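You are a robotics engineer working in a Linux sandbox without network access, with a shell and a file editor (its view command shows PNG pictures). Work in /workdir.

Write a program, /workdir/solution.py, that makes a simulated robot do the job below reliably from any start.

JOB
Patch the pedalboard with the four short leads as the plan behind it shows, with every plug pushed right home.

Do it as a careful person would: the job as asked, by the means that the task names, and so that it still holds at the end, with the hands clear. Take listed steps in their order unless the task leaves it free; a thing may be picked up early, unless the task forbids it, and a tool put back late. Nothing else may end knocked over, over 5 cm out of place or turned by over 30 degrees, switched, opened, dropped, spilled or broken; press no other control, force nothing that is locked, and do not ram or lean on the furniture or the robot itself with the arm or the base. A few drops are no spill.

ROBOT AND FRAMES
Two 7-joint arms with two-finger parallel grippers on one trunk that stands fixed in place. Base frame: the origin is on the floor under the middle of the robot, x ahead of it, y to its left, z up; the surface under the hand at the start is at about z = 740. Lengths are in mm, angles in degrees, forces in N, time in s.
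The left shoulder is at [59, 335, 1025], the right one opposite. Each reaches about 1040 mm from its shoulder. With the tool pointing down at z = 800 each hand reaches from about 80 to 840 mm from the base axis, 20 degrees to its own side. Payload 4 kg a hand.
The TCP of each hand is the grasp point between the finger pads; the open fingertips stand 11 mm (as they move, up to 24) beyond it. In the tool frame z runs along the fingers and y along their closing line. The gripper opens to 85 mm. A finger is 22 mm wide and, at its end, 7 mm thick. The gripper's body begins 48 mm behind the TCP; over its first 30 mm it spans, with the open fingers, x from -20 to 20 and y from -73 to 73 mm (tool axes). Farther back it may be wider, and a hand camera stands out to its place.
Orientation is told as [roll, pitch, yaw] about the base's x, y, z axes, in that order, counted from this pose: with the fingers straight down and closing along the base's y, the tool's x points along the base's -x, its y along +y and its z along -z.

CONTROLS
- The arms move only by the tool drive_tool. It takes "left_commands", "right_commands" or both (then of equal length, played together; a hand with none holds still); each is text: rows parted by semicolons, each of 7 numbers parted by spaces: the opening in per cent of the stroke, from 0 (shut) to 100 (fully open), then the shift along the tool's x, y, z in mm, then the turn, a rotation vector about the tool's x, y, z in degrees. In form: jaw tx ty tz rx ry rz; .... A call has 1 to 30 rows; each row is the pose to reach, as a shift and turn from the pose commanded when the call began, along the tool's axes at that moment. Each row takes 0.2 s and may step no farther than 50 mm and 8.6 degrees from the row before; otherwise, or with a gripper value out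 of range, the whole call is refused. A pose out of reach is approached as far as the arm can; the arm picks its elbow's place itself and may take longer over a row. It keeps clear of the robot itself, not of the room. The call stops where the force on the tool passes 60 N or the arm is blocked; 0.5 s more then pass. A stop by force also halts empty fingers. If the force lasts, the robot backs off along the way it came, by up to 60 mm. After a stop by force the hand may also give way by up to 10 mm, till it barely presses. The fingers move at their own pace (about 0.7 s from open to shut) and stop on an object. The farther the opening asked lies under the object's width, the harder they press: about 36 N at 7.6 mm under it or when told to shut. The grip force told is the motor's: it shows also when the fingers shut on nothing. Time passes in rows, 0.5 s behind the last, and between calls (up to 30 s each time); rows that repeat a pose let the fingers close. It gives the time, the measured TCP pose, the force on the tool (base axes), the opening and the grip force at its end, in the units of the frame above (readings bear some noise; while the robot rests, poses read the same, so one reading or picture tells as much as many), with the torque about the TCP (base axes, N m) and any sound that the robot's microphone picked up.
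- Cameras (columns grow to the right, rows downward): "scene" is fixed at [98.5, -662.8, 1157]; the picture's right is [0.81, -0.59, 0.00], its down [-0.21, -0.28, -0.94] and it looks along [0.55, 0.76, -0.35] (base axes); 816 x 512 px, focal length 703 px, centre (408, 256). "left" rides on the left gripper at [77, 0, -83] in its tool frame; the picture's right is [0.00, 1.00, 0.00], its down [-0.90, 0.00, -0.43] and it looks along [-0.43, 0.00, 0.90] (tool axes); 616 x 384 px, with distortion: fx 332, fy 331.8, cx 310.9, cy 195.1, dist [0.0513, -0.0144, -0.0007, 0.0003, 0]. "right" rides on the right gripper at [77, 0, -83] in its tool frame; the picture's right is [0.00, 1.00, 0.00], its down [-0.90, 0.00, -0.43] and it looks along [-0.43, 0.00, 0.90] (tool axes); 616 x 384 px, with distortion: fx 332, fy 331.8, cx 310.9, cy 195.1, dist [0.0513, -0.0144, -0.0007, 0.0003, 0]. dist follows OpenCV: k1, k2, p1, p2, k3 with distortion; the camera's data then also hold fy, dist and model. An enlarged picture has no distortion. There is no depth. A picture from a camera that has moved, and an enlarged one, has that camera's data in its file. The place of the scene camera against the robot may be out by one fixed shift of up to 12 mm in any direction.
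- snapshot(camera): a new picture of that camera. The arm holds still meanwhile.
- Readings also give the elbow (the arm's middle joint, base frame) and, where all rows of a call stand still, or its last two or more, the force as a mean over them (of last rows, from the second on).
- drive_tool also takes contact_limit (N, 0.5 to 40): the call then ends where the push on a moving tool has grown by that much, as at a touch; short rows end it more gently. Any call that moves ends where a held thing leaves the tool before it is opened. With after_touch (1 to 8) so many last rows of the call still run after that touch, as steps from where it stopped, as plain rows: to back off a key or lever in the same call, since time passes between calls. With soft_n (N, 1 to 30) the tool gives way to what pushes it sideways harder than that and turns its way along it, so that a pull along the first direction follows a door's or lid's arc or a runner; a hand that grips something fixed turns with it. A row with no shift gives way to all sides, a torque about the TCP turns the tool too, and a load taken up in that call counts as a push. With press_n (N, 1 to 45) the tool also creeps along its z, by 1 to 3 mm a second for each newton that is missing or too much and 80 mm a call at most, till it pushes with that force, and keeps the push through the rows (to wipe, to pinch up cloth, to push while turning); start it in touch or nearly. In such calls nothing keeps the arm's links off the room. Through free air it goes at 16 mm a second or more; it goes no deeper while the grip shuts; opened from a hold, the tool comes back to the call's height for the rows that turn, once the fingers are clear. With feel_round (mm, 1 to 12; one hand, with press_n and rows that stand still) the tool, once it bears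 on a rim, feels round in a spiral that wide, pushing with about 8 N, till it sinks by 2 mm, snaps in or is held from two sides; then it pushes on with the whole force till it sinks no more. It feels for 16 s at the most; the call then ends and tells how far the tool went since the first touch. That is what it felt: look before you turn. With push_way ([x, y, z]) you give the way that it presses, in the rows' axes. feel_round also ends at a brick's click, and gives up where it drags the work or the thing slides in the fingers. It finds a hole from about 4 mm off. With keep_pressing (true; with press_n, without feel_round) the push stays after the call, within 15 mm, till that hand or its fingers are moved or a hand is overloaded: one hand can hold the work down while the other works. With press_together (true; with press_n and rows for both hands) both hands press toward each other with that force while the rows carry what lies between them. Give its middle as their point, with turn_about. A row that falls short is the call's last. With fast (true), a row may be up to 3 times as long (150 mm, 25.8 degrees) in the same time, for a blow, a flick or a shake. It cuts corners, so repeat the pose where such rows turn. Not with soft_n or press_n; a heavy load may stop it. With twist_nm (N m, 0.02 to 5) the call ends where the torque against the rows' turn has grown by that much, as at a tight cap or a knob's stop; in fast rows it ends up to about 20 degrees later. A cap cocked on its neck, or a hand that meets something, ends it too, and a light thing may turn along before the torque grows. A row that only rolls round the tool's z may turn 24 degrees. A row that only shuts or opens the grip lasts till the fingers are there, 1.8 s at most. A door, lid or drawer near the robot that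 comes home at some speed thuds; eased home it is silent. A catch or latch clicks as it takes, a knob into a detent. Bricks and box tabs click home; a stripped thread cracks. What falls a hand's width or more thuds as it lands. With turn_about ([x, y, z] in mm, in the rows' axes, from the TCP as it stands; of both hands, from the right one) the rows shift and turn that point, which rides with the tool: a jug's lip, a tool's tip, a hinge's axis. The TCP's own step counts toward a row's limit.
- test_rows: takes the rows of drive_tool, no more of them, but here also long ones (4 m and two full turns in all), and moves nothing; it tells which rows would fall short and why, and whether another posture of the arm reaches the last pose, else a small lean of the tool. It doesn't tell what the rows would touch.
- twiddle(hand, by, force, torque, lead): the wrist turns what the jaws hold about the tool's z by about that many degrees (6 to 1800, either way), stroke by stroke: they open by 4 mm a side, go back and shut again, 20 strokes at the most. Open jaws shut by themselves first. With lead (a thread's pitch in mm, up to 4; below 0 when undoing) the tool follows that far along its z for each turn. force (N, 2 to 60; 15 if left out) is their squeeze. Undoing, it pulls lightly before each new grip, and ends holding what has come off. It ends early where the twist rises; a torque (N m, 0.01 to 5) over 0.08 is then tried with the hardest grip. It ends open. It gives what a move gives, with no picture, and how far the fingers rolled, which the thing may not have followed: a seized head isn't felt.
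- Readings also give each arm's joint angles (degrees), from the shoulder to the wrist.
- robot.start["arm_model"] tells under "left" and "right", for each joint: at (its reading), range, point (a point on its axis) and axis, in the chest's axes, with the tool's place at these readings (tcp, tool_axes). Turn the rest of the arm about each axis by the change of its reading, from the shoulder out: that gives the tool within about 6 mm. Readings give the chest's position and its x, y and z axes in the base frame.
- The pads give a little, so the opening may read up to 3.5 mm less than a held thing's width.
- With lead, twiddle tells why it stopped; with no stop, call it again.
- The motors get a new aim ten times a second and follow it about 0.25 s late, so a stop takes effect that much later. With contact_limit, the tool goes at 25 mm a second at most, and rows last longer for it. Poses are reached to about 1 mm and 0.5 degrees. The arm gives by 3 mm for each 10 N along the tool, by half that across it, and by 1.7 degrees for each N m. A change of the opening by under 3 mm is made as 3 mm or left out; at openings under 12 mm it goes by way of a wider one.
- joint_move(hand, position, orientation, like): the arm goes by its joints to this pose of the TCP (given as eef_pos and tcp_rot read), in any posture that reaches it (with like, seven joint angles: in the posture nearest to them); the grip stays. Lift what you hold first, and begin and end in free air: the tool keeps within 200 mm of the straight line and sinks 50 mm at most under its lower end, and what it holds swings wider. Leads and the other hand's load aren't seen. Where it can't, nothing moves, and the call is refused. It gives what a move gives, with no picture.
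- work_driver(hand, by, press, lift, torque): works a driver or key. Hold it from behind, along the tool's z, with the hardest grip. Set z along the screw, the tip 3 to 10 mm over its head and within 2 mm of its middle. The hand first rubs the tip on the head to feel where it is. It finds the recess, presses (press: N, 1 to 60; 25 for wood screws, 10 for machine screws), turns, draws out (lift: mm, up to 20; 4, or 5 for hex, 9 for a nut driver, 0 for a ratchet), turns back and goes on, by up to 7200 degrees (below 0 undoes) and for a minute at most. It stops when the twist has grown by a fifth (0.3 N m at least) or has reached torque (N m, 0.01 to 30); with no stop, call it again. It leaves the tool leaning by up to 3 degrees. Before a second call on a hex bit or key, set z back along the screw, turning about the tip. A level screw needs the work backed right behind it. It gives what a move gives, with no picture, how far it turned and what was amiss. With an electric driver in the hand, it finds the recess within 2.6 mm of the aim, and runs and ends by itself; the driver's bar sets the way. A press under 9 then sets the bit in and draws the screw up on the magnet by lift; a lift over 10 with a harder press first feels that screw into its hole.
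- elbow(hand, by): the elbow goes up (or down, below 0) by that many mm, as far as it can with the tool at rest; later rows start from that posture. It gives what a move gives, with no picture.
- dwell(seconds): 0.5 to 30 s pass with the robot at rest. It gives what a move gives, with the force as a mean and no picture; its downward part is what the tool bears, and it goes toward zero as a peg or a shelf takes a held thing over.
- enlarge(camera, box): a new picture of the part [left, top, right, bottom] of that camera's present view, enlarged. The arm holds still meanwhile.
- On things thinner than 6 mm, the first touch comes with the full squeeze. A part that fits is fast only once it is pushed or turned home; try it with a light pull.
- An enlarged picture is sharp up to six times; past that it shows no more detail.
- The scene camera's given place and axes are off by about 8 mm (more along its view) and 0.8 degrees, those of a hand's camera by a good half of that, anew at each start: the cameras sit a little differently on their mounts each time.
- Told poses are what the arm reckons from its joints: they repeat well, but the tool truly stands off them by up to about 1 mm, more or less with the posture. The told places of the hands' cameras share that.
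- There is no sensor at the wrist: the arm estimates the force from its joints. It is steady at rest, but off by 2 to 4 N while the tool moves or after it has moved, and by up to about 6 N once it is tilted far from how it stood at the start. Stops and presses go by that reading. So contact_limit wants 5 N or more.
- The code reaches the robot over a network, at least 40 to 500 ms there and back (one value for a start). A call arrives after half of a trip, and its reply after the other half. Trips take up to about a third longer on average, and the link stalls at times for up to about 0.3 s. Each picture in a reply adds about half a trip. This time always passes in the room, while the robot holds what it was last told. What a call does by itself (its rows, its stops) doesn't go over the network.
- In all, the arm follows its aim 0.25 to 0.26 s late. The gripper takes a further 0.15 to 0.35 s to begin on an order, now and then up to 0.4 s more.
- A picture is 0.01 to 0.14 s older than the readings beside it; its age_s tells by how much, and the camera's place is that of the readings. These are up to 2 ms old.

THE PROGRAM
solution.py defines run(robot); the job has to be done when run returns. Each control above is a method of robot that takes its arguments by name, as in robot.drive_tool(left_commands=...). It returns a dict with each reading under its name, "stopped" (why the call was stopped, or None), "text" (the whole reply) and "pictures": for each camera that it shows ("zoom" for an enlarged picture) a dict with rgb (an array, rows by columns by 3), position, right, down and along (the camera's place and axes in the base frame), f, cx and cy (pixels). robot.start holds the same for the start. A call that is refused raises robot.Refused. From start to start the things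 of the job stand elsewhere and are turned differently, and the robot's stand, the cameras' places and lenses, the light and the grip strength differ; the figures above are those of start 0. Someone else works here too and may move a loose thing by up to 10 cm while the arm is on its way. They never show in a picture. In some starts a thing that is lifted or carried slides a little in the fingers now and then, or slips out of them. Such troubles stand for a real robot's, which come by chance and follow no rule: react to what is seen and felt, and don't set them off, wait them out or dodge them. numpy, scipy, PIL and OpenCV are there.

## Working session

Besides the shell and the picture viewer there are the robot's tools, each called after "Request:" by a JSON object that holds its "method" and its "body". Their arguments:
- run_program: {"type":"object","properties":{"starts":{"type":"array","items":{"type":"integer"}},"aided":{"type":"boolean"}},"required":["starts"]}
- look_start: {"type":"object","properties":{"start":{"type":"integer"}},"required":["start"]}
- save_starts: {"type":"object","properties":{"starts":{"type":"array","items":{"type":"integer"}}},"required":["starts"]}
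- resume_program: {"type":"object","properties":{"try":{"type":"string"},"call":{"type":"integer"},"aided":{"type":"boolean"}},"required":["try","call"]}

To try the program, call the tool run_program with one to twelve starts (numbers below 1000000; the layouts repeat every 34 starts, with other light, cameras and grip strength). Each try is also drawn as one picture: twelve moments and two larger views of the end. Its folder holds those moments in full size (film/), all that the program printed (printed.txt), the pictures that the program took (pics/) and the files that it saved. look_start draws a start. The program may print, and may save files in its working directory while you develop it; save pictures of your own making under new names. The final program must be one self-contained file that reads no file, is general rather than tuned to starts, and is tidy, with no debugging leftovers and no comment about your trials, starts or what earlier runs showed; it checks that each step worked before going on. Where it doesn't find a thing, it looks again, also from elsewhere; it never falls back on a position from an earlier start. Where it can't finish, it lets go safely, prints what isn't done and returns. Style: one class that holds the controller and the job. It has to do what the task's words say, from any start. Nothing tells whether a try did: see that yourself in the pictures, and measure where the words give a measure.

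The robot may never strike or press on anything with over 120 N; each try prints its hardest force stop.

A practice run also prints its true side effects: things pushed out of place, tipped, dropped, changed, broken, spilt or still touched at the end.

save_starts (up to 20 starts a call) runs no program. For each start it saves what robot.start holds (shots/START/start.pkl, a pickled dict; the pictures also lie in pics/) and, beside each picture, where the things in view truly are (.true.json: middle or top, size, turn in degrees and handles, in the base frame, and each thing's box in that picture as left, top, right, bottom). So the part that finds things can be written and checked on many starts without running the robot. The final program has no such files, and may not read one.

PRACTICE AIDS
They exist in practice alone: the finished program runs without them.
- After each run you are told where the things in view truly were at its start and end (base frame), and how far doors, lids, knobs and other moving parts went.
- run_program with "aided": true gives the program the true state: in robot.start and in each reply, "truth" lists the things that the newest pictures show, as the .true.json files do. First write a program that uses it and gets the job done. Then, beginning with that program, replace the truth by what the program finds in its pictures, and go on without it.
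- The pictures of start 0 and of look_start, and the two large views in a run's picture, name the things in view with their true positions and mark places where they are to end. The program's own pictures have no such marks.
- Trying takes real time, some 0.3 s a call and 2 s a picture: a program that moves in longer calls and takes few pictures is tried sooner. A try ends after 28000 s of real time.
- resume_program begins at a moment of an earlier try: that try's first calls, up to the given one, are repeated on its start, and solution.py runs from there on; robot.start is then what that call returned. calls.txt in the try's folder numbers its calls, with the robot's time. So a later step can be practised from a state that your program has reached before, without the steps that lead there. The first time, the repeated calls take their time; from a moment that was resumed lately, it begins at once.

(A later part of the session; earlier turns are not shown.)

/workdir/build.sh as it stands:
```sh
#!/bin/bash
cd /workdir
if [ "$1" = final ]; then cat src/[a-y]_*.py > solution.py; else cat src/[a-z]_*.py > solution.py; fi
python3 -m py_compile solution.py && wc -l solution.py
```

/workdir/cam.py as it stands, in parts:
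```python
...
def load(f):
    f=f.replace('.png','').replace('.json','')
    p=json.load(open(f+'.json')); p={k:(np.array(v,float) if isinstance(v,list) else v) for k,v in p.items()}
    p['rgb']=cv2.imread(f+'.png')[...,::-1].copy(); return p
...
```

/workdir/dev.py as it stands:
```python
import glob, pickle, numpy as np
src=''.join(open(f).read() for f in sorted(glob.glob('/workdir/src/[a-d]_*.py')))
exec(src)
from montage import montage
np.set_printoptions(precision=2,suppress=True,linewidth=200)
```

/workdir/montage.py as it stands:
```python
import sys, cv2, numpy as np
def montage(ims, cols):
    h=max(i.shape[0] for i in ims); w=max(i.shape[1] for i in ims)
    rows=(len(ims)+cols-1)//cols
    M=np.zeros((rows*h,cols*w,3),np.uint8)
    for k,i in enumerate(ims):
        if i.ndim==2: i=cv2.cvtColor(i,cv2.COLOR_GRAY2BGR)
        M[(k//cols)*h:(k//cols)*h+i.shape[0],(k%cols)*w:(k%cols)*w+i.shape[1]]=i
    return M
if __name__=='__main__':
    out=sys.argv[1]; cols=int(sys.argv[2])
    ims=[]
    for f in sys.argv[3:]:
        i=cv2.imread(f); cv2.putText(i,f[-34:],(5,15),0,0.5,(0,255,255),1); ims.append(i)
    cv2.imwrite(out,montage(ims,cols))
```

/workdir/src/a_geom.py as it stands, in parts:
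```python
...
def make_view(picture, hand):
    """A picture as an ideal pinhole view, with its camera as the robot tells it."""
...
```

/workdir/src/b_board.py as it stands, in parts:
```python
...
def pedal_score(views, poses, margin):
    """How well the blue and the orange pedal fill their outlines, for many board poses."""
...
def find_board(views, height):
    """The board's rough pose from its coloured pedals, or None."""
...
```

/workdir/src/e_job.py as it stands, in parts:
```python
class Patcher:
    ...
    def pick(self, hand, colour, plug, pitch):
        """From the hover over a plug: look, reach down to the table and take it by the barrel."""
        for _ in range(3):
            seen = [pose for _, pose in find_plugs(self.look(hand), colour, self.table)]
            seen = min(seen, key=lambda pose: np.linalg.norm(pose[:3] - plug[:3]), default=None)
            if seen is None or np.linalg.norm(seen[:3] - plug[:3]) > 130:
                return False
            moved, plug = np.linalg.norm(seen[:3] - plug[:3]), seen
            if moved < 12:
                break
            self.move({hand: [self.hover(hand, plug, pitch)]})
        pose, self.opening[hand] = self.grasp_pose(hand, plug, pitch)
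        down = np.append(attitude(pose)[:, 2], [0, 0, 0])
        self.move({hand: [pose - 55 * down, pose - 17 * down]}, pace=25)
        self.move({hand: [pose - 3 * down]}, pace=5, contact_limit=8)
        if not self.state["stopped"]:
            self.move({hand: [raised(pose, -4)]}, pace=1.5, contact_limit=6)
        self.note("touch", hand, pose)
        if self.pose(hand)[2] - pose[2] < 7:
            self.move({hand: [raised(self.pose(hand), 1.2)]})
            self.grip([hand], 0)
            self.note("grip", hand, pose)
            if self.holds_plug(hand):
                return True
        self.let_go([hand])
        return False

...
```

```bash
cd /workdir && sed -i 's/raised(self.pose(hand), 1.2)/raised(self.pose(hand), 2.0)/' src/e_job.py && ./build.sh
```

```text
770 solution.py
```

Request:
{"method": "run_program", "body": {"starts": [0,14,3], "aided": true}}

```text
start 0: the program ran to its end; ended at 543 s after 342 calls; force stops 0; side effects: none; picture: runs/010_start0/film.png
truly, at the start (base frame, mm): red patch lead middle [460.0, 33.0, 743.0]; red jack plug middle [454.0, 239.0, 747.0], turned 162.0 degrees; red jack plug middle [467.0, -174.0, 747.0], turned 171.0 degrees; yellow patch lead middle [509.0, -8.0, 743.0]; yellow jack plug middle [502.0, 199.0, 747.0], turned 176.0 degrees; yellow jack plug middle [516.0, -215.0, 747.0], turned 5.0 degrees; green patch lead middle [572.0, -16.0, 743.0]; green jack plug middle [559.0, 191.0, 747.0], turned 167.0 degrees; green jack plug middle [584.0, -222.0, 747.0], turned 22.0 degrees; purple patch lead middle [615.0, -39.0, 743.0]; purple jack plug middle [603.0, 168.0, 747.0], turned 177.0 degrees; purple jack plug middle [627.0, -246.0, 747.0], turned 7.0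 degrees; red scrap tray middle [548.0, 320.0, 756.0], turned -90.0 degrees; green blade switch middle [483.0, -345.0, 763.0], turned -90.0 degrees; cream switch tip middle [458.0, -410.0, 748.0], turned -90.0 degrees; blue shielding can middle [525.0, 515.0, 841.0], turned -90.0 degrees
truly, at the end (base frame, mm): red patch lead middle [566.0, 59.0, 771.0]; red jack plug middle [667.0, 170.0, 781.0], turned -89.0 degrees; red jack plug middle [666.0, -58.0, 781.0], turned -92.0 degrees; yellow patch lead middle [556.0, -94.0, 764.0]; yellow jack plug middle [666.0, -10.0, 781.0], turned -87.0 degrees; yellow jack plug middle [665.0, -172.0, 781.0], turned -91.0 degrees; green patch lead middle [560.0, -38.0, 767.0]; green jack plug middle [667.0, 56.0, 781.0], turned 90.0 degrees; green jack plug middle [666.0, -124.0, 781.0], turned 88.0 degrees; purple patch lead middle [553.0, 157.0, 762.0]; purple jack plug middle [667.0, 218.0, 781.0], turned -88.0 degrees; purple jack plug middle [666.0, 104.0, 781.0], turned -92.0 degrees; red scrap tray middle [548.0, 320.0, 756.0], turned -90.0 degrees; green blade switch middle [483.0, -345.0, 763.0], turned -90.0 degrees; blue shielding can middle [525.0, 515.0, 841.0], turned -90.0 degrees; cream switch tip middle [458.0, -410.0, 748.0], turned -90.0 degrees
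plugged {0: 'purple', 2: 'purple', 6: 'green', 3: 'green', 4: 'yellow', 7: 'yellow', 5: 'red', 1: 'red'} t 541.8

start 14: the program ran to its end; ended at 691 s after 344 calls; force stops 4, the hardest at 60 N; side effects: pedal board was pushed out of place; picture: runs/010_start14/film.png
truly, at the start (base frame, mm): red patch lead middle [454.0, -64.0, 743.0]; red jack plug middle [431.0, 142.0, 747.0], turned 166.0 degrees; red jack plug middle [477.0, -269.0, 747.0], turned 175.0 degrees; yellow patch lead middle [534.0, -97.0, 743.0]; yellow jack plug middle [538.0, 110.0, 747.0], turned 173.0 degrees; yellow jack plug middle [529.0, -304.0, 747.0], turned 2.0 degrees; green patch lead middle [586.0, -88.0, 743.0]; green jack plug middle [593.0, 119.0, 747.0], turned 159.0 degrees; green jack plug middle [580.0, -295.0, 747.0], turned 20.0 degrees; purple patch lead middle [660.0, 9.0, 743.0]; purple jack plug middle [709.0, 210.0, 747.0], turned -8.0 degrees; purple jack plug middle [610.0, -192.0, 747.0], turned 156.0 degrees; red scrap tray middle [548.0, 220.0, 756.0], turned -90.0 degrees; green blade switch middle [483.0, -445.0, 763.0], turned -90.0 degrees; cream switch tip middle [458.0, -510.0, 748.0], turned -90.0 degrees; blue shielding can middle [525.0, 415.0, 841.0], turned -90.0 degrees
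truly, at the end (base frame, mm): red patch lead middle [338.0, -102.0, 743.0]; red jack plug middle [349.0, 105.0, 747.0], turned 126.0 degrees; red jack plug middle [325.0, -309.0, 747.0], turned 155.0 degrees; yellow patch lead middle [554.0, -69.0, 757.0]; yellow jack plug middle [745.0, 2.0, 747.0], turned -57.0 degrees; yellow jack plug middle [384.0, -178.0, 752.0], turned -114.0 degrees; green patch lead middle [543.0, -47.0, 746.0]; green jack plug middle [732.0, 33.0, 747.0], turned -57.0 degrees; green jack plug middle [377.0, -164.0, 752.0], turned 139.0 degrees; purple patch lead middle [398.0, -201.0, 744.0]; purple jack plug middle [449.0, -21.0, 748.0], turned -141.0 degrees; purple jack plug middle [445.0, -397.0, 747.0], turned 22.0 degrees; cream switch tip middle [458.0, -510.0, 748.0], turned -90.0 degrees; green blade switch middle [483.0, -443.0, 763.0], turned -90.0 degrees; red pickguard middle [625.0, -533.0, 763.0], turned -107.0 degrees; pickguard rest middle [641.0, -503.0, 751.0], turned -90.0 degrees
.py", line 767, in run
    try: d.run()
         ~~~~~^^
  File "solution.py", line 712, in run
    self.patch(colour, pair)
    ~~~~~~~~~~^^^^^^^^^^^^^^
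  File "solution.py", line 690, in patch
    plugs = self.seek_plugs(colour)
  File "solution.py", line 518, in seek_plugs
    raise RuntimeError(f"a plug of the {colour} lead was not found")
RuntimeError: a plug of the yellow lead was not found

plugged {} t 689.6

start 3: the program ran to its end; ended at 555 s after 355 calls; force stops 0; side effects: none; picture: runs/010_start3/film.png
truly, at the start (base frame, mm): red patch lead middle [455.0, 81.0, 743.0]; red jack plug middle [454.0, 288.0, 747.0], turned 160.0 degrees; red jack plug middle [457.0, -126.0, 747.0], turned 169.0 degrees; yellow patch lead middle [526.0, 21.0, 743.0]; yellow jack plug middle [535.0, 227.0, 747.0], turned 172.0 degrees; yellow jack plug middle [516.0, -186.0, 747.0], turned 1.0 degrees; green patch lead middle [590.0, 30.0, 743.0]; green jack plug middle [591.0, 237.0, 747.0], turned 163.0 degrees; green jack plug middle [589.0, -177.0, 747.0], turned 18.0 degrees; purple patch lead middle [631.0, 39.0, 743.0]; purple jack plug middle [632.0, 246.0, 747.0], turned 174.0 degrees; purple jack plug middle [630.0, -168.0, 747.0], turned 3.0 degrees; red scrap tray middle [548.0, 370.0, 756.0], turned -90.0 degrees; green blade switch middle [483.0, -295.0, 763.0], turned -90.0 degrees; blue shielding can middle [525.0, 565.0, 841.0], turned -90.0 degrees; cream switch tip middle [458.0, -360.0, 748.0], turned -90.0 degrees
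truly, at the end (base frame, mm): red patch lead middle [555.0, 116.0, 769.0]; red jack plug middle [654.0, 228.0, 781.0], turned -88.0 degrees; red jack plug middle [656.0, 0.0, 781.0], turned -93.0 degrees; yellow patch lead middle [547.0, -37.0, 761.0]; yellow jack plug middle [656.0, 48.0, 781.0], turned -86.0 degrees; yellow jack plug middle [657.0, -114.0, 781.0], turned -91.0 degrees; green patch lead middle [493.0, 19.0, 754.0]; green jack plug middle [655.0, 114.0, 781.0], turned -88.0 degrees; green jack plug middle [389.0, -155.0, 747.0], turned 160.0 degrees; purple patch lead middle [541.0, 214.0, 762.0]; purple jack plug middle [654.0, 276.0, 781.0], turned -84.0 degrees; purple jack plug middle [655.0, 162.0, 781.0], turned -91.0 degrees; red scrap tray middle [548.0, 370.0, 756.0], turned -90.0 degrees; green blade switch middle [483.0, -295.0, 763.0], turned -90.0 degrees; blue shielding can middle [525.0, 565.0, 841.0], turned -90.0 degrees; cream switch tip middle [458.0, -360.0, 748.0], turned -90.0 degrees
plugged {0: 'purple', 2: 'purple', 3: 'green', 4: 'yellow', 7: 'yellow', 5: 'red', 1: 'red'} t 554.3
```

```bash
cd /workdir && grep -v -E "touch|laid" runs/010_start0/log.txt | tail -n +10 | cut -c1-230 | head -48; echo; cut -c1-200 runs/010_start14/log.txt | head -12
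```

```text
99 t149 board [670.9  22.3 781.2  -0.4] ([741.0, 22.0, 781.0], -90.0) 
102 t156 hold r d [-0.  -0.1 -0.1  0.9 -1.5 -1.7] F [-2.2 -5.6 32.2] 0.0  [ -5. -35.] 
109 t168 grip l d [-0.1 -0.3 -1.5 -0.2  0.2 -0. ] F [-0.9  0.9  1.2] 13.9  [-10.   0.] ([482.0, 229.0, 747.0], 90)
112 t173 align l 0 [607.6 221.1 798.4  -0.3 -10.3  10.1] mid+12.5 [623.3 217.9 781.1] ([625.0, 218.0, 780.0], 91) hole [672.3 217.3 781.2] [[0], [1, 2]]
115 t174 align l 0 [606.8 220.2 797.8  -0.7  -9.7   9.9] mid+12.5 [622.3 217.1 780.5] ([625.0, 217.0, 779.0], 90) hole [672.1 217.5 781.2] [[0], [1, 2]]
117 t180 soft l 8.4 [630.6 221.2 798.4  -0.6 -10.2  11.3] F [-1.8  0.4 -1. ] Fo [-4.6, -7.0, 41.4] ([648.0, 218.0, 780.0], 91) ([741.0, 22.0, 781.0], -90.0) []
118 t182 firm l 25.2 [647.4 221.3 798.8  -0.6  -8.9  11.3] F [-16.4   2.    2.1] Fo [-4.2, -6.8, 41.2] ([664.0, 218.0, 781.0], 91) ([741.0, 22.0, 781.0], -90.0) []
119 t184 firm l 28.4 [650.6 221.2 798.9  -0.8  -8.   11.2] F [-28.9   2.5   2.4] Fo [-4.1, -7.1, 41.1] ([667.0, 218.0, 781.0], 90) ([741.0, 22.0, 781.0], -90.0) ['heard: snap']
120 t186 eased l 28.4 [650.2 221.2 798.6  -0.7  -9.4  11.4] F [-6.8 -1.1 -8.2] Fo [-5.3, -7.7, 42.1] ([667.0, 218.0, 781.0], 91) ([741.0, 22.0, 781.0], -90.0) []
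122 t186 home l 0 [650.2 221.2 798.6  -0.7  -9.4  11.4] mid+12.5 [665.6 217.6 781.4] ([667.0, 218.0, 781.0], 91) hole [672.4 217.6 781.2] []
125 t192 MISS {'left': array([ 0.6, -0.5,  0. , -0.1,  0.1,  0. ]), 'right': array([ -6.6,   0.7, -35.4,  -0.6,   1.4,   1.6])} None []
130 t200 board [671.   23.1 781.2  -0.5] ([741.0, 22.0, 781.0], -90.0) 
133 t205 hold l d [-1.8  1.1  0.1 -0.5 -1.5  1.2] F [ 1.1  2.5 35.7] 0.0  [-5. 35.] 
140 t218 grip r d [ 0.1  0.5 -1.2  0.2 -0.1 -0. ] F [ 1.3 -0.7  1.5] 13.6  [-10.   0.] ([443.0, -83.0, 750.0], 91)
143 t223 align r 2 [607.1 101.4 797.9  -0.9 -10.1 -10.2] mid+12.5 [622.8 104.4 780.3] ([616.0, 103.0, 782.0], 90) hole [671.7 104.1 781.2] [[2], [1, 2, 3, 4, 5, 6]]
146 t224 align r 2 [606.3 101.2 798.5  -0.   -9.8  -9.7] mid+12.5 [621.9 104.1 780.9] ([615.0, 104.0, 783.0], 90) hole [671.1 103.7 781.2] [[2], [1, 2, 3, 4, 5]]
148 t230 soft r 11.7 [631.4 101.4 796.6  -1.2 -10.3 -10.5] F [-1.7 -0.5 -1.7] Fo [-0.2, 2.8, 41.5] ([640.0, 104.0, 781.0], 91) ([741.0, 22.0, 781.0], -90.0) []
149 t232 firm r 37.1 [656.8 101.4 796.9  -1.2  -9.8  -9.2] F [-12.8  -1.9  -0.6] Fo [0.3, 3.0, 41.0] ([665.0, 104.0, 781.0], 90) ([741.0, 22.0, 781.0], -90.0) ['heard: snap']
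150 t234 eased r 37.1 [656.4 101.2 796.5  -1.1 -10.8  -9.8] F [-4.7  1.1 -2.8] Fo [-0.4, 2.8, 41.7] ([665.0, 104.0, 781.0], 91) ([741.0, 22.0, 781.0], -90.0) []
152 t234 home r 2 [656.4 101.2 796.5  -1.1 -10.8  -9.8] mid+12.5 [672.3 104.  779. ] ([665.0, 104.0, 781.0], 91) hole [671.1 103.6 781.2] []
155 t239 MISS {'left': array([ -6.6,  -1.4, -32.9,   0.4,   1.4,  -1.2]), 'right': array([ 0.6,  0.9,  0.4, -0. ,  0. ,  0.1])} None []
160 t248 board [670.9  23.1 781.2  -0.5] ([741.0, 22.0, 781.0], -90.0) 
163 t254 hold l d [-1.1  0.5 -0.2 -0.7 -1.7  1.3] F [-0.9  4.4 34. ] 0.0  [-5. 35.] 
170 t267 grip r d [ 0.3 -0.5 -1.4 -0.3 -0.   0.1] F [ 0.  -1.8  2.7] 13.6  [-10.   0.] ([592.0, -110.0, 747.0], 90)
173 t271 align r 6 [ 605.1 -125.8  797.2   -0.5  -10.1  -10. ] mid+12.5 [ 620.8 -122.9  779.8] ([621.0, -123.0, 779.0], 90) hole [ 669.6 -123.9  781.2] [[6], [4, 5, 6, 7]]
176 t273 align r 6 [ 605.3 -128.6  799.1   -0.6  -10.1  -10. ] mid+12.5 [ 621.  -125.7  781.7] ([622.0, -125.0, 781.0], 90) hole [ 669.8 -125.1  781.2] [[6], [5, 6, 7]]
178 t278 soft r 1.8 [ 620.9 -126.8  798.2    0.3   -9.8   -9.2] F [-3.4 -0.8  0.2] Fo [-2.5, 5.4, 41.6] ([637.0, -124.0, 780.0], 90) ([741.0, 22.0, 781.0], -90.0) []
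180 t284 firm r 30.7 [ 649.8 -128.   800.2    0.7   -8.4   -8.8] F [-17.8  -2.5   2.4] Fo [-2.0, 5.0, 41.1] ([665.0, -125.0, 781.0], 90) ([741.0, 22.0, 781.0], -90.0) ['heard: snap']
181 t285 eased r 30.7 [ 649.5 -128.1  799.7    0.7   -9.2   -9.1] F [-4.5  1.3 -4.9] Fo [-2.8, 5.5, 42.0] ([665.0, -125.0, 781.0], 90) ([741.0, 22.0, 781.0], -90.0) []
183 t285 home r 6 [ 649.5 -128.1  799.7    0.7   -9.2   -9.1] mid+12.5 [ 664.8 -125.4  782.2] ([665.0, -125.0, 781.0], 90) hole [ 669.7 -124.6  781.2] []
186 t291 MISS {'left': array([ -7.3,  -1.1, -35.4,   0.4,   1.4,  -1.7]), 'right': array([ 1.1,  0. , -0.1,  0.1,  0.1, -0. ])} None []
191 t298 board [671.8  23.1 781.2  -0.4] ([741.0, 22.0, 781.0], -90.0) 
194 t304 hold r d [-0.1 -1.2  0.   0.2 -1.7 -1.4] F [-1.1 -2.3 35.3] 0.0  [ -5. -35.] 
201 t317 grip l d [ 0.5  0.4 -1.5 -0.1 -0.1 -0. ] F [0.5 0.2 1.8] 13.9  [-10.   0.] ([417.0, 153.0, 748.0], 92)
204 t322 align l 3 [607.8  60.1 797.8  -0.3 -10.   10.1] mid+12.5 [623.4  56.9 780.5] ([624.0, 58.0, 780.0], 91) hole [672.   56.1 781.2] [[3], [1, 4, 5]]
207 t323 align l 3 [606.4  58.9 798.8  -0.2 -10.   10.1] mid+12.5 [622.   55.7 781.5] ([623.0, 56.0, 781.0], 92) hole [671.3  55.5 781.2] [[3], [1, 4, 5]]
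209 t328 soft l 8.0 [628.7  59.8 797.2  -1.9 -10.8  10.9] F [-2.   1.2 -1.4] Fo [-1.8, -2.7, 42.6] ([646.0, 56.0, 780.0], 92) ([741.0, 22.0, 781.0], -90.0) []
210 t330 firm l 25.7 [646.4  59.5 798.8  -1.6  -8.8  11.5] F [-15.3   4.9   0.7] Fo [-1.4, -2.4, 42.2] ([663.0, 56.0, 781.0], 91) ([741.0, 22.0, 781.0], -90.0) []
211 t333 firm l 29.7 [650.4  59.8 799.3  -1.6  -7.4  11.1] F [-27.5   4.7   1.9] Fo [-0.9, -2.2, 41.7] ([667.0, 56.0, 781.0], 90) ([741.0, 22.0, 781.0], -90.0) ['heard: snap']
212 t335 eased l 29.7 [650.1  59.7 798.5  -1.7  -8.8  11.6] F [-6.1 -2.7 -5.8] Fo [-2.0, -2.7, 42.9] ([666.0, 56.0, 781.0], 91) ([741.0, 22.0, 781.0], -90.0) []
214 t335 home l 3 [650.1  59.7 798.5  -1.7  -8.8  11.6] mid+12.5 [665.2  56.  781.3] ([666.0, 56.0, 781.0], 91) hole [671.3  55.4 781.2] []
216 t339 MISS {'left': array([ 1. ,  4.7,  3.3, -0. , -0.8, -0.1])} None []
217 t340 MISS {'left': array([ 0. ,  0.1, -0.8, -0.1,  0.1,  0. ]), 'right': array([ -7.4,   1.9, -33.5,  -0.4,   1.5,   1.5])} None []
222 t347 board [670.4  22.7 781.2  -0.4] ([741.0, 22.0, 781.0], -90.0) 
225 t353 hold r d [-1.6 -0.7 -0.3  0.5 -1.3 -1.1] F [ 1.2 -2.6 35. ] 0.0  [ -5. -35.] 
232 t366 grip l d [ 0.1 -0.7 -1.4  0.3 -0.   0.4] F [-0.9 -0.1  1.7] 13.9  [-10.   0.] ([384.0, 231.0, 747.0], 90)
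235 t370 align l 4 [605.9  -6.8 796.9  -0.6 -10.   10. ] mid+12.5 [621.5 -10.  779.5] ([624.0, -10.0, 778.0], 90) hole [670.2 -10.3 781.2] [[4], [5]]
238 t372 align l 4 [606.2  -6.4 799.   -0.6 -10.   10. ] mid+12.5 [621.8  -9.6 781.6] ([625.0, -9.0, 781.0], 90) hole [670.9 -10.3 781.2] [[4], [5]]

19 t37 measured [ 679.7 -113.7  781.9   -1.5]  {'left': array([-2.9,  0.9, -2. , -0.5,  0.5,  0.7]), 'right': array([ 0.9, -6.8, -5.3, -0.1, -0.2, -0.1])}
27 t56 touch l d [ 0.2 -0.4 -2.7  0.2  0.  -0. ] F [-1.3 -0.2  3.4] 28.4  [0. 0.] 
29 t59 grip l d [ 0.1 -0.5 -1.8  0.1  0.  -0. ] F [-1.2 -0.1  0.7] 14.0  [0. 0.] ([432.0, 142.0, 747.0], 90)
33 t66 touch r d [ 0.1 -0.3 -2.8 -0.   0.3 -0.3] F [-1.2 -0.1  2.9] 28.4  [0. 0.] 
35 t68 grip r d [-0.2  0.1 -1.7 -0.   0.3 -0.1] F [-1.  -0.1  0.3] 14.0  [0. 0.] ([477.0, -269.0, 747.0], 90)
36 t72 laid l d [  9.9 384.4  -0.6 180.1  -0.3   0.4] F [-0.9  0.2 -0.3] 13.7  [ 0.3 -0.1] 
46 t92 touch l d [-0.  -0.6 -2.7  0.2  0.   0.1] F [ 0.8 -2.5  2.8] 28.1  [0. 0.] 
48 t95 grip l d [-0.1 -0.6 -1.7 -0.3 -0.1  0.1] F [ 1.  -2.2  1.3] 14.0  [0. 0.] ([539.0, 110.0, 747.0], 90)
52 t102 touch r d [ 0.6  0.2 -2.8 -0.4 -0.  -0.4] F [ 0.  -0.5  2.8] 27.7  [0. 0.] 
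54 t104 grip r d [ 0.1  0.4 -1.9 -0.4 -0.  -0.4] F [ 0.4 -0.1 -0.3] 14.0  [0. 0.] ([528.0, -304.0, 747.0], 90)
55 t108 laid l d [ 10.5 384.    0.5 180.4   0.3   0.1] F [-1.2 -1.4 -0.1] 14.0  [-0.  -0.4] 
65 t128 touch l d [ 0.3 -0.3 -2.5  0.1 -0.2 -0. ] F [-1.1  0.2  4.3] 28.1  [0. 0.] 
```

View /workdir/runs/010_start0/film.png

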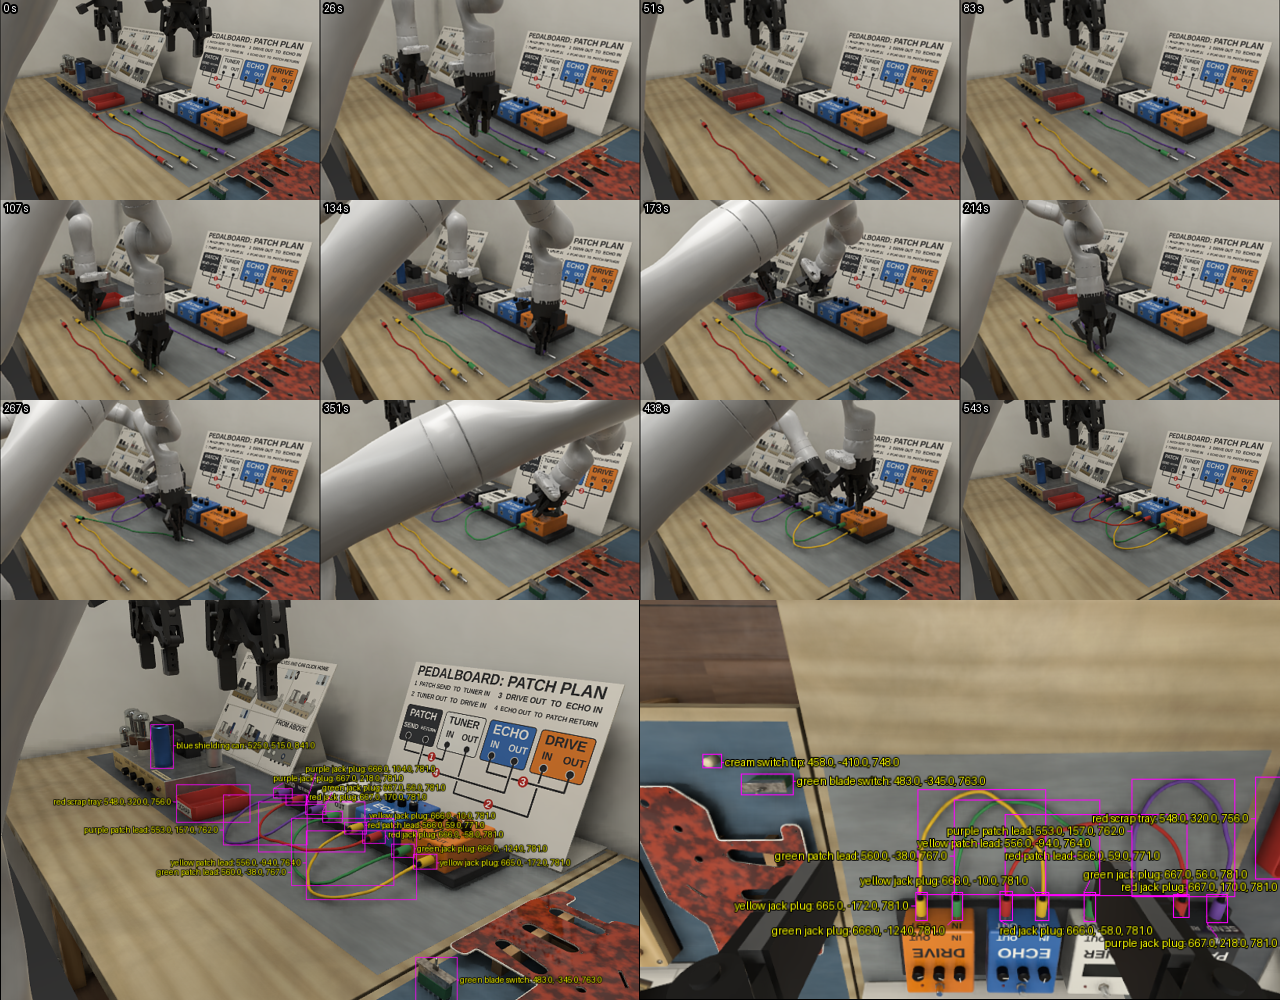

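```bash
cd /workdir && tail -n +12 runs/010_start14/log.txt | cut -c1-210 | head -42; echo; grep -v -E "laid|board|home|eased" runs/010_start3/log.txt | tail -n +28 | cut -c1-190 | head -34
```

```text
65 t128 touch l d [ 0.3 -0.3 -2.5  0.1 -0.2 -0. ] F [-1.1  0.2  4.3] 28.1  [0. 0.] 
67 t131 grip l d [ 0.2 -0.4 -2.2  0.1 -0.2 -0. ] F [-0.3 -0.3  1.3] 14.0  [0. 0.] ([595.0, 119.0, 747.0], 90)
71 t137 touch r d [ 0.2  0.3 -3.1 -0.2  0.1 -0. ] F [ 0.3 -0.3  1.5] 27.7  [0. 0.] 
73 t140 grip r d [ 0.   0.4 -1.8 -0.2  0.1 -0. ] F [-0.4 -0.3 -0.1] 14.0  [0. 0.] ([579.0, -294.0, 747.0], 90)
74 t144 laid l d [ 10.6 383.6  -0.2 180.1  -0.4   0. ] F [0.2 0.5 0.8] 13.7  [ 0.1 -0. ] 
84 t164 touch l d [ 0.2 -0.5 -2.5 -0.1 -0.2  0.2] F [-0.8  0.3  2.2] 27.7  [0. 0.] 
86 t167 grip l d [ 0.1 -0.3 -1.6 -0.1 -0.2  0.2] F [-0.2  0.1  0.1] 14.0  [0. 0.] ([711.0, 210.0, 747.0], 90)
90 t173 touch r d [ 0.2  0.4 -3.2  0.2  0.  -0.1] F [-1.1 -1.2  2.5] 28.1  [0. 0.] 
92 t176 grip r d [-0.1  0.4 -2.   0.2  0.1 -0.2] F [-1.  -0.5  0.4] 14.0  [0. 0.] ([610.0, -192.0, 747.0], 90)
93 t180 MISS {'left': array([ 1.2,  3.7,  3. ,  0.5, -0.2, -0.1]), 'right': array([0.2, 4.6, 1.7, 0.2, 0.3, 0.1])} None []
93 t180 laid l d [ 11.2 387.6   3.4 180.5  -0.5   0.3] F [-1.6  4.2  1.9] 13.7  [ 0.1 -0.2] 
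103 t200 touch l d [-0.1  0.2 -2.7 -0.1  0.   0.1] F [-1.7  0.2  3.5] 27.7  [0. 0.] 
105 t203 grip l d [ 0.   0.4 -1.6 -0.1  0.1  0.1] F [-0.8  0.1  0.4] 13.7  [0. 0.] ([490.0, 103.0, 747.0], 90)
109 t209 touch r d [ 0.2  0.2 -3.  -0.3 -0.3 -0. ] F [-0.2 -0.7  3.7] 28.4  [0. 0.] 
111 t212 grip r d [-0.4 -0.1 -2.4  0.2 -0.3 -0.1] F [-0.2 -0.8  1. ] 13.7  [0. 0.] ([479.0, -305.0, 747.0], 90)
112 t217 MISS {'left': array([-2.8,  0.6, 11.2, -0.1, -0.1, -0.1]), 'right': array([ 1.5,  9.7, 20.8,  0.4,  1.3,  0.6])} stopped in row 16 (right hand): the force on the tool passed its limit at 60 N (the read
112 t217 laid l d [-167.1  347.6   12.   179.9    0.3    0.1] F [-1.6  0.1  0.5] 13.7 stopped in row 16 (right hand): the forc [-0.3 -0.1] 
122 t237 touch l d [-0.1 -0.5  2.1 -0.2  0.   0.1] F [-1.3 -0.9  1.6] 28.4 stopped in row 5 (left hand): the force  [0. 0.] 
124 t240 grip l d [ 0.6 -0.5  3.6 -0.2  0.   0.1] F [-0.9 -1.3  0.1] 14.0  [0. 0.] ([335.0, -82.0, 751.0], 77)
126 t243 MISS {'right': array([ 4.7,  0. , 19.2,  0. , -0.7,  0.8])} None ['stops so far: 1, the hardest at 60 N']
127 t244 touch r d [ 3.9  0.5 35.1  0.1 -0.1  0.5] F [-1.   0.5  0.6] 27.7 stopped in row 2 (right hand): the force [0. 0.] 
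136 t261 board [ 634.7 -210.7  781.9   17.4] ([598.0, -245.0, 781.0], -38.0) 
139 t269 hold r d [ -7.3  -0.9 -30.1  -0.5  -0.3   2.6] F [-3.6 -2.7 14.9] 0.0  [ -5. -35.] 
144 t281 touch l d [ 1.2 -1.1  1.9  0.1  0.1 -0.1] F [-1.2 -1.8  0.6] 28.1 stopped in row 5 (left hand): the force  [-10.   0.] 
146 t284 grip l d [ 0.7 -0.8  3.8  0.1  0.1 -0.1] F [-0.9 -1.7 -0.3] 14.0  [-10.   0.] ([336.0, -82.0, 751.0], 77)
147 t288 MISS {'left': array([-9.1, -4. , 19.6, -0. , -0.1, -0.4])} stopped in row 17 (left hand): the held thing left the tool; the commanded pose is now the measured one ['heard: thud', 'stops so far: 1, the 
150 t294 MISS {'left': array([ 0.8, -0.5, -0.4,  0. ,  0.1, -0.1]), 'right': array([ -0.5,  -5.7, -26.2,   0.5,   0.5,  -3.3])} None ['stops so far: 1, the hardest at 60 N']
155 t302 board [ 643.4 -223.8  781.9   13.9] ([599.0, -242.0, 781.0], -39.0) 
158 t309 hold r d [ -7.4  -2.3 -25.    0.1  -0.7   2.2] F [-4.2 -2.1 17.7] 0.0  [ -5. -35.] 
162 t316 touch l d [ 1.7 -3.3 18.9  0.3  0.5  1. ] F [-1.3 -0.2  1.2] 28.1 stopped in row 4 (left hand): the force  [-10.   0.] 
165 t323 MISS {'left': array([0.1, 0. , 1.1, 0. , 0.1, 0. ]), 'right': array([ -1. ,  -1.1, -25.7,   0.6,   0.3,  -2.2])} None ['stops so far: 1, the hardest at 60 N']
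170 t332 board [ 637.6 -218.6  781.9   17.8] ([599.0, -242.0, 781.0], -39.0) 
173 t339 hold r d [ -6.6  -1.3 -26.    0.   -0.6   1.4] F [-1.4 -2.4 12.6] 0.0  [ -5. -35.] 
177 t347 touch l d [-0.2 -3.  19.1 -0.2  0.1  0.6] F [-0.7 -0.3  3.4] 28.4 stopped in row 3 (left hand): the force  [-10.   0.] 
180 t353 MISS {'left': array([-0.4, -0.1,  0.4,  0. ,  0. , -0. ]), 'right': array([  0.2,  -4.6, -24.8,   0.4,   0.3,  -2.5])} None ['stops so far: 1, the hardest at 60 N']
185 t363 board [ 637.6 -218.6  781.9   17.8] ([599.0, -242.0, 781.0], -39.0) 
188 t370 hold r d [ -6.8  -1.1 -26.5  -0.3  -0.4   2.2] F [-3.4 -1.8 15.4] 0.0  [ -5. -35.] 
192 t378 touch l d [ 2.2 -3.5 18.7 -0.1  0.1  1.1] F [-1.8 -0.5  0.1] 28.8 stopped in row 4 (left hand): the force  [-10.   0.] 
195 t384 MISS {'left': array([ 0.4, -0.3,  1.4, -0.1,  0. , -0. ]), 'right': array([  0.3,  -3.4, -24.2,   0.5,   0.3,  -2.5])} None ['stops so far: 1, the hardest at 60 N']
200 t392 board [ 637.6 -218.6  781.9   17.8] ([599.0, -242.0, 781.0], -39.0) 
203 t399 hold r d [-2.8 -1.7 -1.   0.8 -2.  -0.7] F [ 6.8  0.4 34.9] 0.0  [ -5. -35.] 
208 t410 touch l d [-0.2 -0.2 -2.6 -0.1  0.  -0. ] F [-0.6 -1.3  2.5] 28.1  [-10.   0.] 

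139 t208 grip r d [ 0.2  0.5 -1.2 -0.  -0.2 -0. ] F [0.2 1.4 4.2] 13.5  [-10.   0.] ([456.0, -31.0, 747.0], 90)
142 t213 align r 2 [596.3 158.9 797.7   0.2 -10.1 -10.3] mid+12.5 [612.  162.2 780.1] ([614.0, 162.0, 779.0], 90) hole [659.8 162.9 781. ] [[2], [1, 2, 3, 4, 5, 6]]
145 t214 align r 2 [594.9 158.6 798.8   0.7  -9.8  -9.9] mid+12.5 [610.5 161.8 781.2] ([613.0, 162.0, 780.0], 90) hole [659.8 162.5 781. ] [[2], [1, 2, 3, 4, 5, 6]]
147 t219 soft r 12.3 [621.2 160.1 799.8  -1.1  -9.7  -7.7] F [-2.2 -0.   0.7] Fo [0.5, 3.2, 42.5] ([639.0, 162.0, 781.0], 90) ([730.0, 81.0, 781.0], -90.0) ['stops so far: 1']
148 t221 firm r 27.7 [636.6 159.8 800.2  -0.6  -8.8  -7.3] F [-15.2  -2.7   2.1] Fo [0.9, 3.1, 42.1] ([655.0, 162.0, 781.0], 90) ([730.0, 81.0, 781.0], -90.0) ['heard: snap', 'stops so far: 
153 t227 MISS {'right': array([ 4.2, -3.6,  2.8, -0.5, -0.5,  0.2])} None ['stops so far: 1']
154 t229 MISS {'left': array([ -6.3,  -0.6, -30.3,   0.6,   1.4,  -1.2]), 'right': array([-0.5,  0. ,  1.2,  0. ,  0. ,  0. ])} None ['stops so far: 1']
162 t243 hold r d [ 0.4 -0.6 -0.1  0.8 -1.7 -1.5] F [ 0.6 -5.2 34. ] 0.0  [ -5. -35.] 
167 t253 touch l d [ 0.5  0.  -1.8 -0.3 -0.2  0.1] F [-2.  -0.1  3.6] 28.5  [-10.   0.] 
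169 t255 grip l d [ 0.  -0.5 -1.4 -0.4  0.1  0.3] F [-2.2  0.1  0.5] 14.1  [-10.   0.] ([418.0, 285.0, 747.0], 90)
172 t260 align l 3 [595.4 117.7 797.7   0.9 -10.1  10. ] mid+12.5 [611.1 114.8 780.3] ([614.0, 115.0, 780.0], 93) hole [660.  114.5 781. ] [[3], [1, 4, 5]]
175 t261 align l 3 [596.5 116.8 798.6   0.   -9.7   9.8] mid+12.5 [612.  113.9 781.2] ([614.0, 114.0, 781.0], 93) hole [659.8 114.5 781. ] [[3], [1, 4]]
177 t266 soft l 6.1 [614.6 116.5 797.    0.8 -10.4  11.1] F [-2.4 -0.3 -2. ] Fo [-1.2, -5.8, 41.8] ([633.0, 113.0, 780.0], 93) ([730.0, 81.0, 781.0], -90.0) ['stops so far: 1']
178 t268 firm l 17.4 [625.9 116.6 797.8   0.6  -9.4  10.9] F [-18.4   1.2   1.4] Fo [-0.3, -5.5, 41.0] ([643.0, 113.0, 780.0], 91) ([730.0, 81.0, 781.0], -90.0) ['stops so far: 1']
179 t270 firm l 29.4 [637.9 117.  798.3   0.5  -8.8  10.8] F [-25.7   2.4   1.1] Fo [-0.1, -5.3, 40.9] ([655.0, 114.0, 781.0], 90) ([730.0, 81.0, 781.0], -90.0) ['heard: snap', 'stops so far
185 t278 MISS {'left': array([ 0.9, -0.4, -0.2,  0. ,  0.1,  0. ]), 'right': array([ -6.8,   0.3, -34.4,  -0.6,   1.5,   1.5])} None ['stops so far: 1']
193 t290 hold l d [-0.1  1.5 -0.  -0.4 -1.9  1.7] F [ 1.3  4.2 34.7] 0.0  [-5. 35.] 
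197 t298 touch r d [ 2.3  1.7 10.4  0.  -0.  -0.1] F [0.5 0.6 2.2] 27.9 stopped in row 3 (right hand): the force [-10.   0.] 
200 t304 MISS {'left': array([ -7.9,  -1.4, -32.1,   0.5,   1.6,  -1.6]), 'right': array([ 0. ,  0.1, -1. , -0. , -0.1,  0.1])} None ['stops so far: 1']
208 t318 hold l d [-0.1  0.2  0.1 -0.5 -1.6  1.3] F [ 1.4  5.3 34.1] 0.0  [-5. 35.] 
212 t327 touch r d [2.1 2.  9.4 0.1 0.1 0.2] F [ 0.8  0.9 -0.4] 28.5 stopped in row 3 (right hand): the force [-10.   0.] 
215 t330 MISS {'left': array([ -7.4,  -1.2, -31.6,   0.4,   1.3,  -1.4]), 'right': array([ 1.1, -0.5, -0.8,  0.1, -0.2,  0.1])} None ['stops so far: 1']
223 t344 hold l d [ 0.4  0.6 -0.1 -0.6 -1.4  1.6] F [ 1.   4.6 34.6] 0.0  [-5. 35.] 
227 t352 touch r d [ 1.1  1.8  9.   0.   0.4 -0.2] F [0.3 1.8 1.7] 27.9 stopped in row 3 (right hand): the force [-10.   0.] 
230 t356 MISS {'left': array([ -7.5,  -1.7, -31.6,   0.5,   1.5,  -1.4]), 'right': array([ 0.8,  0.8,  0.2, -0. ,  0. ,  0.1])} None ['stops so far: 1']
238 t370 hold r d [-0.8 -0.8  0.2  0.3 -1.7 -1.4] F [ 1.8 -3.9 35.9] 0.0  [ -5. -35.] 
243 t380 touch l d [ 0.5 -0.1 -1.8 -0.2  0.2 -0.2] F [-1.7  0.3 -1. ] 27.6 stopped in row 5 (left hand): the force  [-10.   0.] 
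245 t383 grip l d [ 0.6  0.4  0.1 -0.2  0.2 -0.2] F [-1.1 -0.8 -0.1] 14.1  [-10.   0.] ([372.0, 285.0, 747.0], 90)
248 t387 align l 4 [595.9  51.3 800.1   0.7 -10.2  10. ] mid+12.5 [611.9  48.1 781.2] ([612.0, 48.0, 781.0], 91) hole [660.6  48.4 781. ] [[4], [5, 6]]
251 t389 align l 4 [595.4  51.6 800.3   0.3  -9.9   9.7] mid+12.5 [611.3  48.5 781.4] ([611.0, 48.0, 781.0], 90) hole [660.4  48.2 781. ] [[4], [5, 6]]
253 t393 soft l 6.2 [615.5  50.6 799.7   0.7 -10.5   9.9] F [-1.8  1.  -0.8] Fo [0.1, -4.9, 42.8] ([632.0, 47.0, 780.0], 91) ([730.0, 81.0, 781.0], -90.0) ['stops so far: 1']
254 t395 firm l 21.3 [630.6  50.7 799.8   0.3  -8.    9.7] F [-15.8   3.6   2.9] Fo [0.7, -4.7, 42.2] ([645.0, 48.0, 781.0], 91) ([730.0, 81.0, 781.0], -90.0) ['stops so far: 1']
255 t398 firm l 32.1 [641.4  51.  799.9  -0.   -7.3   9.4] F [-26.5   3.7   2.4] Fo [1.1, -4.5, 41.8] ([656.0, 48.0, 781.0], 91) ([730.0, 81.0, 781.0], -90.0) ['heard: snap', 'stops so far: 
260 t404 MISS {'left': array([ 0.6,  2. ,  4.1,  0.4, -0.8, -0.1])} None ['stops so far: 1']
```

View /workdir/runs/010_start14/film.png

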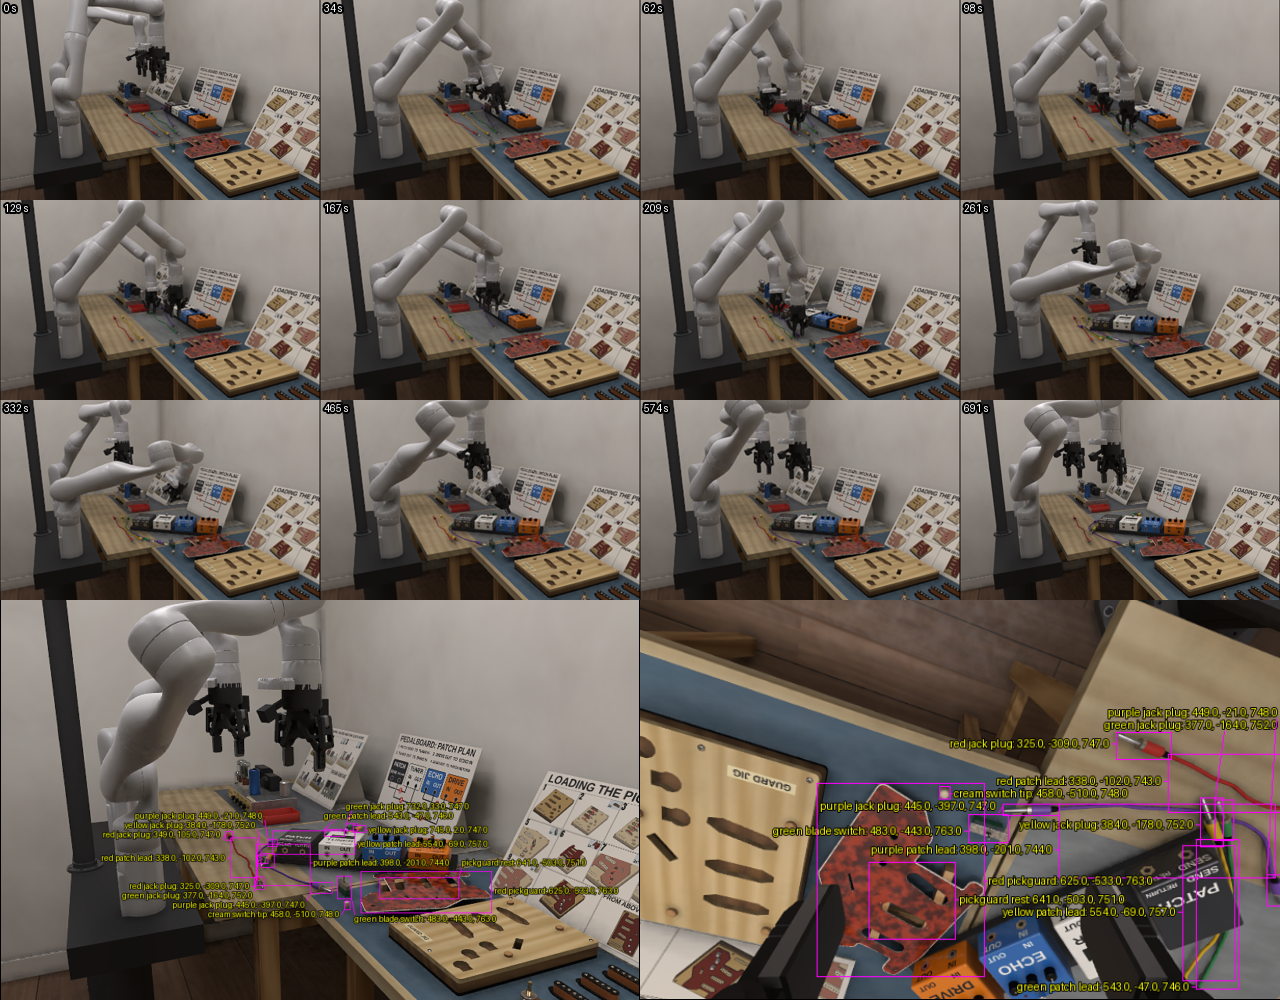

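```bash
cd /workdir && cat >> dev.py <<'EOF'
import json
def pic(f):
    f=f.replace('.png','').replace('.json','')
    p=json.load(open(f+'.json')); p['rgb']=cv2.imread(f+'.png')[...,::-1].copy(); return p
def bgr(v): return v['rgb'].clip(0,255).astype('u1')[...,::-1].copy()
EOF
cat > t5.py <<'EOF'
from dev import *
import os
d='runs/010_start14/pics/'
fs=sorted(os.listdir(d)); L=[int(f[:3]) for f in fs if f.endswith('left.png')]
ims=[]
for n in L:
    if os.path.exists(d+'%03d_right.png'%(n+1)) and 18<n<130:
        vs=[make_view(pic(d+'%03d_left'%n),'left'),make_view(pic(d+'%03d_right'%(n+1)),'right')]
        b=find_board(vs,782.); print(n,b,pedal_score(vs,np.array([b,[679.7,-113.7,782,-1.5]]),3) if b is not None else '')
        if 70<n<100: ims+=[bgr(v) for v in vs]
cv2.imwrite('v/b.png',montage(ims,2))
EOF
python3 t5.py; grep -A3 -E "^(93|112) " runs/010_start14/detail.txt | cut -c1-330
```

```text
22 None 
26 [ 688.6  -113.6   782.     -1.87] [1.77 1.34]
51 [ 687.86 -113.57  782.     -1.81] [1.77 1.33]
75 [ 688.   -114.    782.     -1.67] [1.82 1.35]
98 [ 688.11 -113.78  782.     -1.74] [1.78 1.32]
121 [ 599.73 -190.45  782.     25.12] [1.72 0.28]
93 180.1 drive_tool {'left_commands': 16, 'right_commands': 16}
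      l [496.0, 86.9, 768.8] [-0.1, -0.4, 89.0] F [-1.6, 4.2, 1.9] 13.7 [26.4, 45.6, -4.5, 94.9, 5.6, 39.9, 57.2]
      r [485.0, -296.1, 767.1] [0.1, 0.4, -91.3] F [0.2, 7.8, 0.7] 14.0 [-8.6, 41.6, -18.5, 109.9, 22.6, 31.9, 63.8]
94 182.3 drive_tool {'left_commands': 2, 'right_commands': 2}
--
112 216.8 drive_tool {'left_commands': 16, 'right_commands': 16}
      l [339.3, -98.2, 777.0] [0.0, 0.0, 115.2] F [-1.6, 0.1, 0.5] 13.7 [58.4, 45.5, 2.8, 92.4, -3.0, 42.2, 10.6]
      r [507.9, -436.1, 785.8] [-0.5, 1.0, -64.3] F [-2.5, 4.5, -0.8] 13.7 [-32.2, 44.8, -28.9, 100.9, 29.0, 43.0, 104.1]
      !! stopped in row 16 (right hand): the force on the tool passed its limit at 60 N (the readings are from after the stop); the commanded pose is now the measured one ['stops so far: 1, the hardest at 60 N', 'stopped in row 16 (right hand): the force on the tool passed its limit at 60 N (the readings are from after the stop)
```

View /workdir/v/b.png

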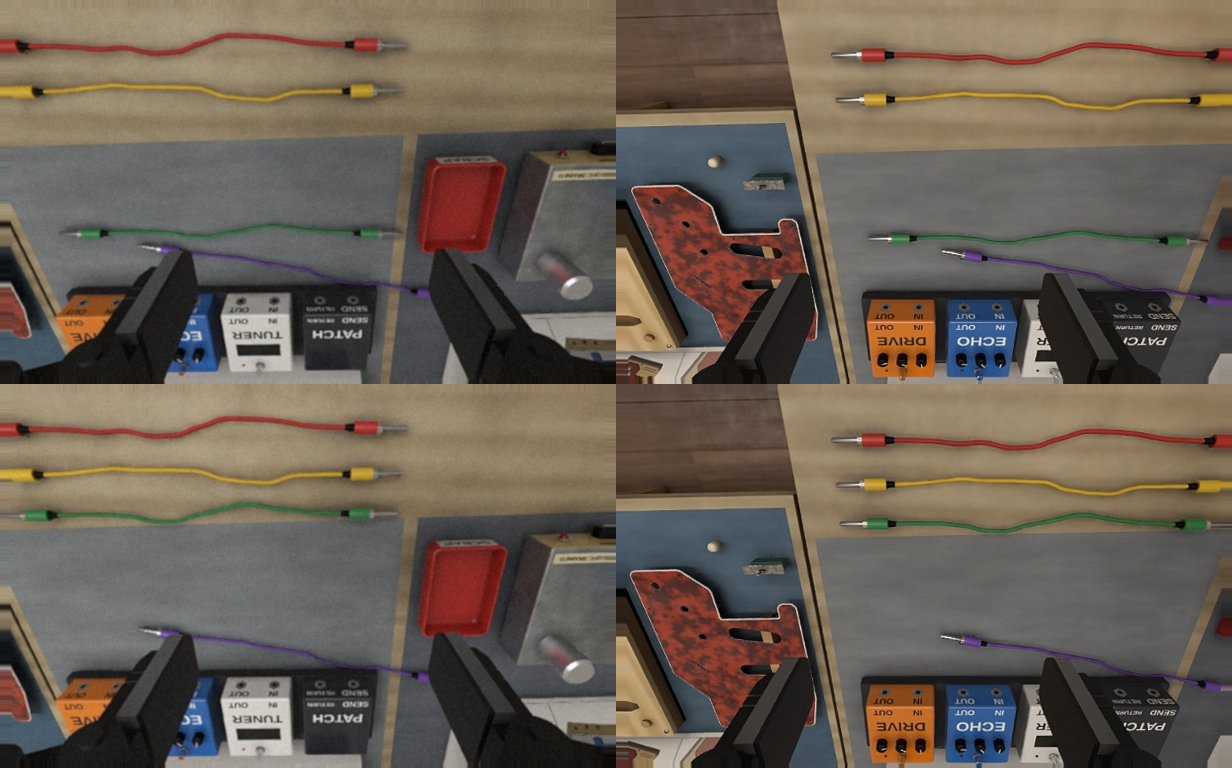

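```bash
cd /workdir && ls runs/010_start14/film; ls runs/010_start14/pics | grep png | sed -n 28,50p | tr '\n' ' '; python3 montage.py v/b.png 2 runs/010_start14/pics/{102_left,108_right,121_left,122_right}.png 2>&1 | tail -1; sed -n '95,125p' runs/010_start14/calls.txt | tr '\n' ';'
```

```text
00_0s.png
01_34s.png
02_62s.png
03_98s.png
04_129s.png
05_167s.png
06_209s.png
07_261s.png
08_332s.png
09_465s.png
10_574s.png
11_691s.png
098_left.png 099_right.png 102_left.png 109_right.png 121_left.png 122_right.png 124_left.png 131_right.png 143_left.png 144_right.png 146_left.png 153_right.png 162_left.png 163_right.png 166_right.png 171_left.png 184_left.png 185_right.png 187_right.png 193_left.png 200_left.png 201_right.png 204_right.png AttributeError: 'NoneType' object has no attribute 'shape'
95 184.0 s drive_tool;96 187.9 s drive_tool;97 188.4 s snapshot;98 189.1 s snapshot;99 193.9 s drive_tool;100 194.4 s snapshot;101 196.5 s drive_tool;102 198.2 s drive_tool;103 200.2 s drive_tool;104 201.4 s drive_tool;105 203.2 s drive_tool;106 203.7 s snapshot;107 205.8 s drive_tool;108 207.3 s drive_tool;109 209.3 s drive_tool;110 210.5 s drive_tool;111 212.4 s drive_tool;112 216.8 s drive_tool;113 219.1 s drive_tool;114 220.7 s drive_tool;115 224.4 s drive_tool;116 224.9 s snapshot;117 225.6 s snapshot;118 231.1 s drive_tool;119 231.5 s snapshot;120 233.6 s drive_tool;121 235.2 s drive_tool;122 237.2 s drive_tool;123 238.4 s drive_tool;124 240.4 s drive_tool;125 240.8 s snapshot;
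```

```bash
cd /workdir && python3 montage.py v/b.png 2 runs/010_start14/pics/{102_left,109_right,121_left,122_right,124_left,131_right}.png
```

```text
(no output)
```

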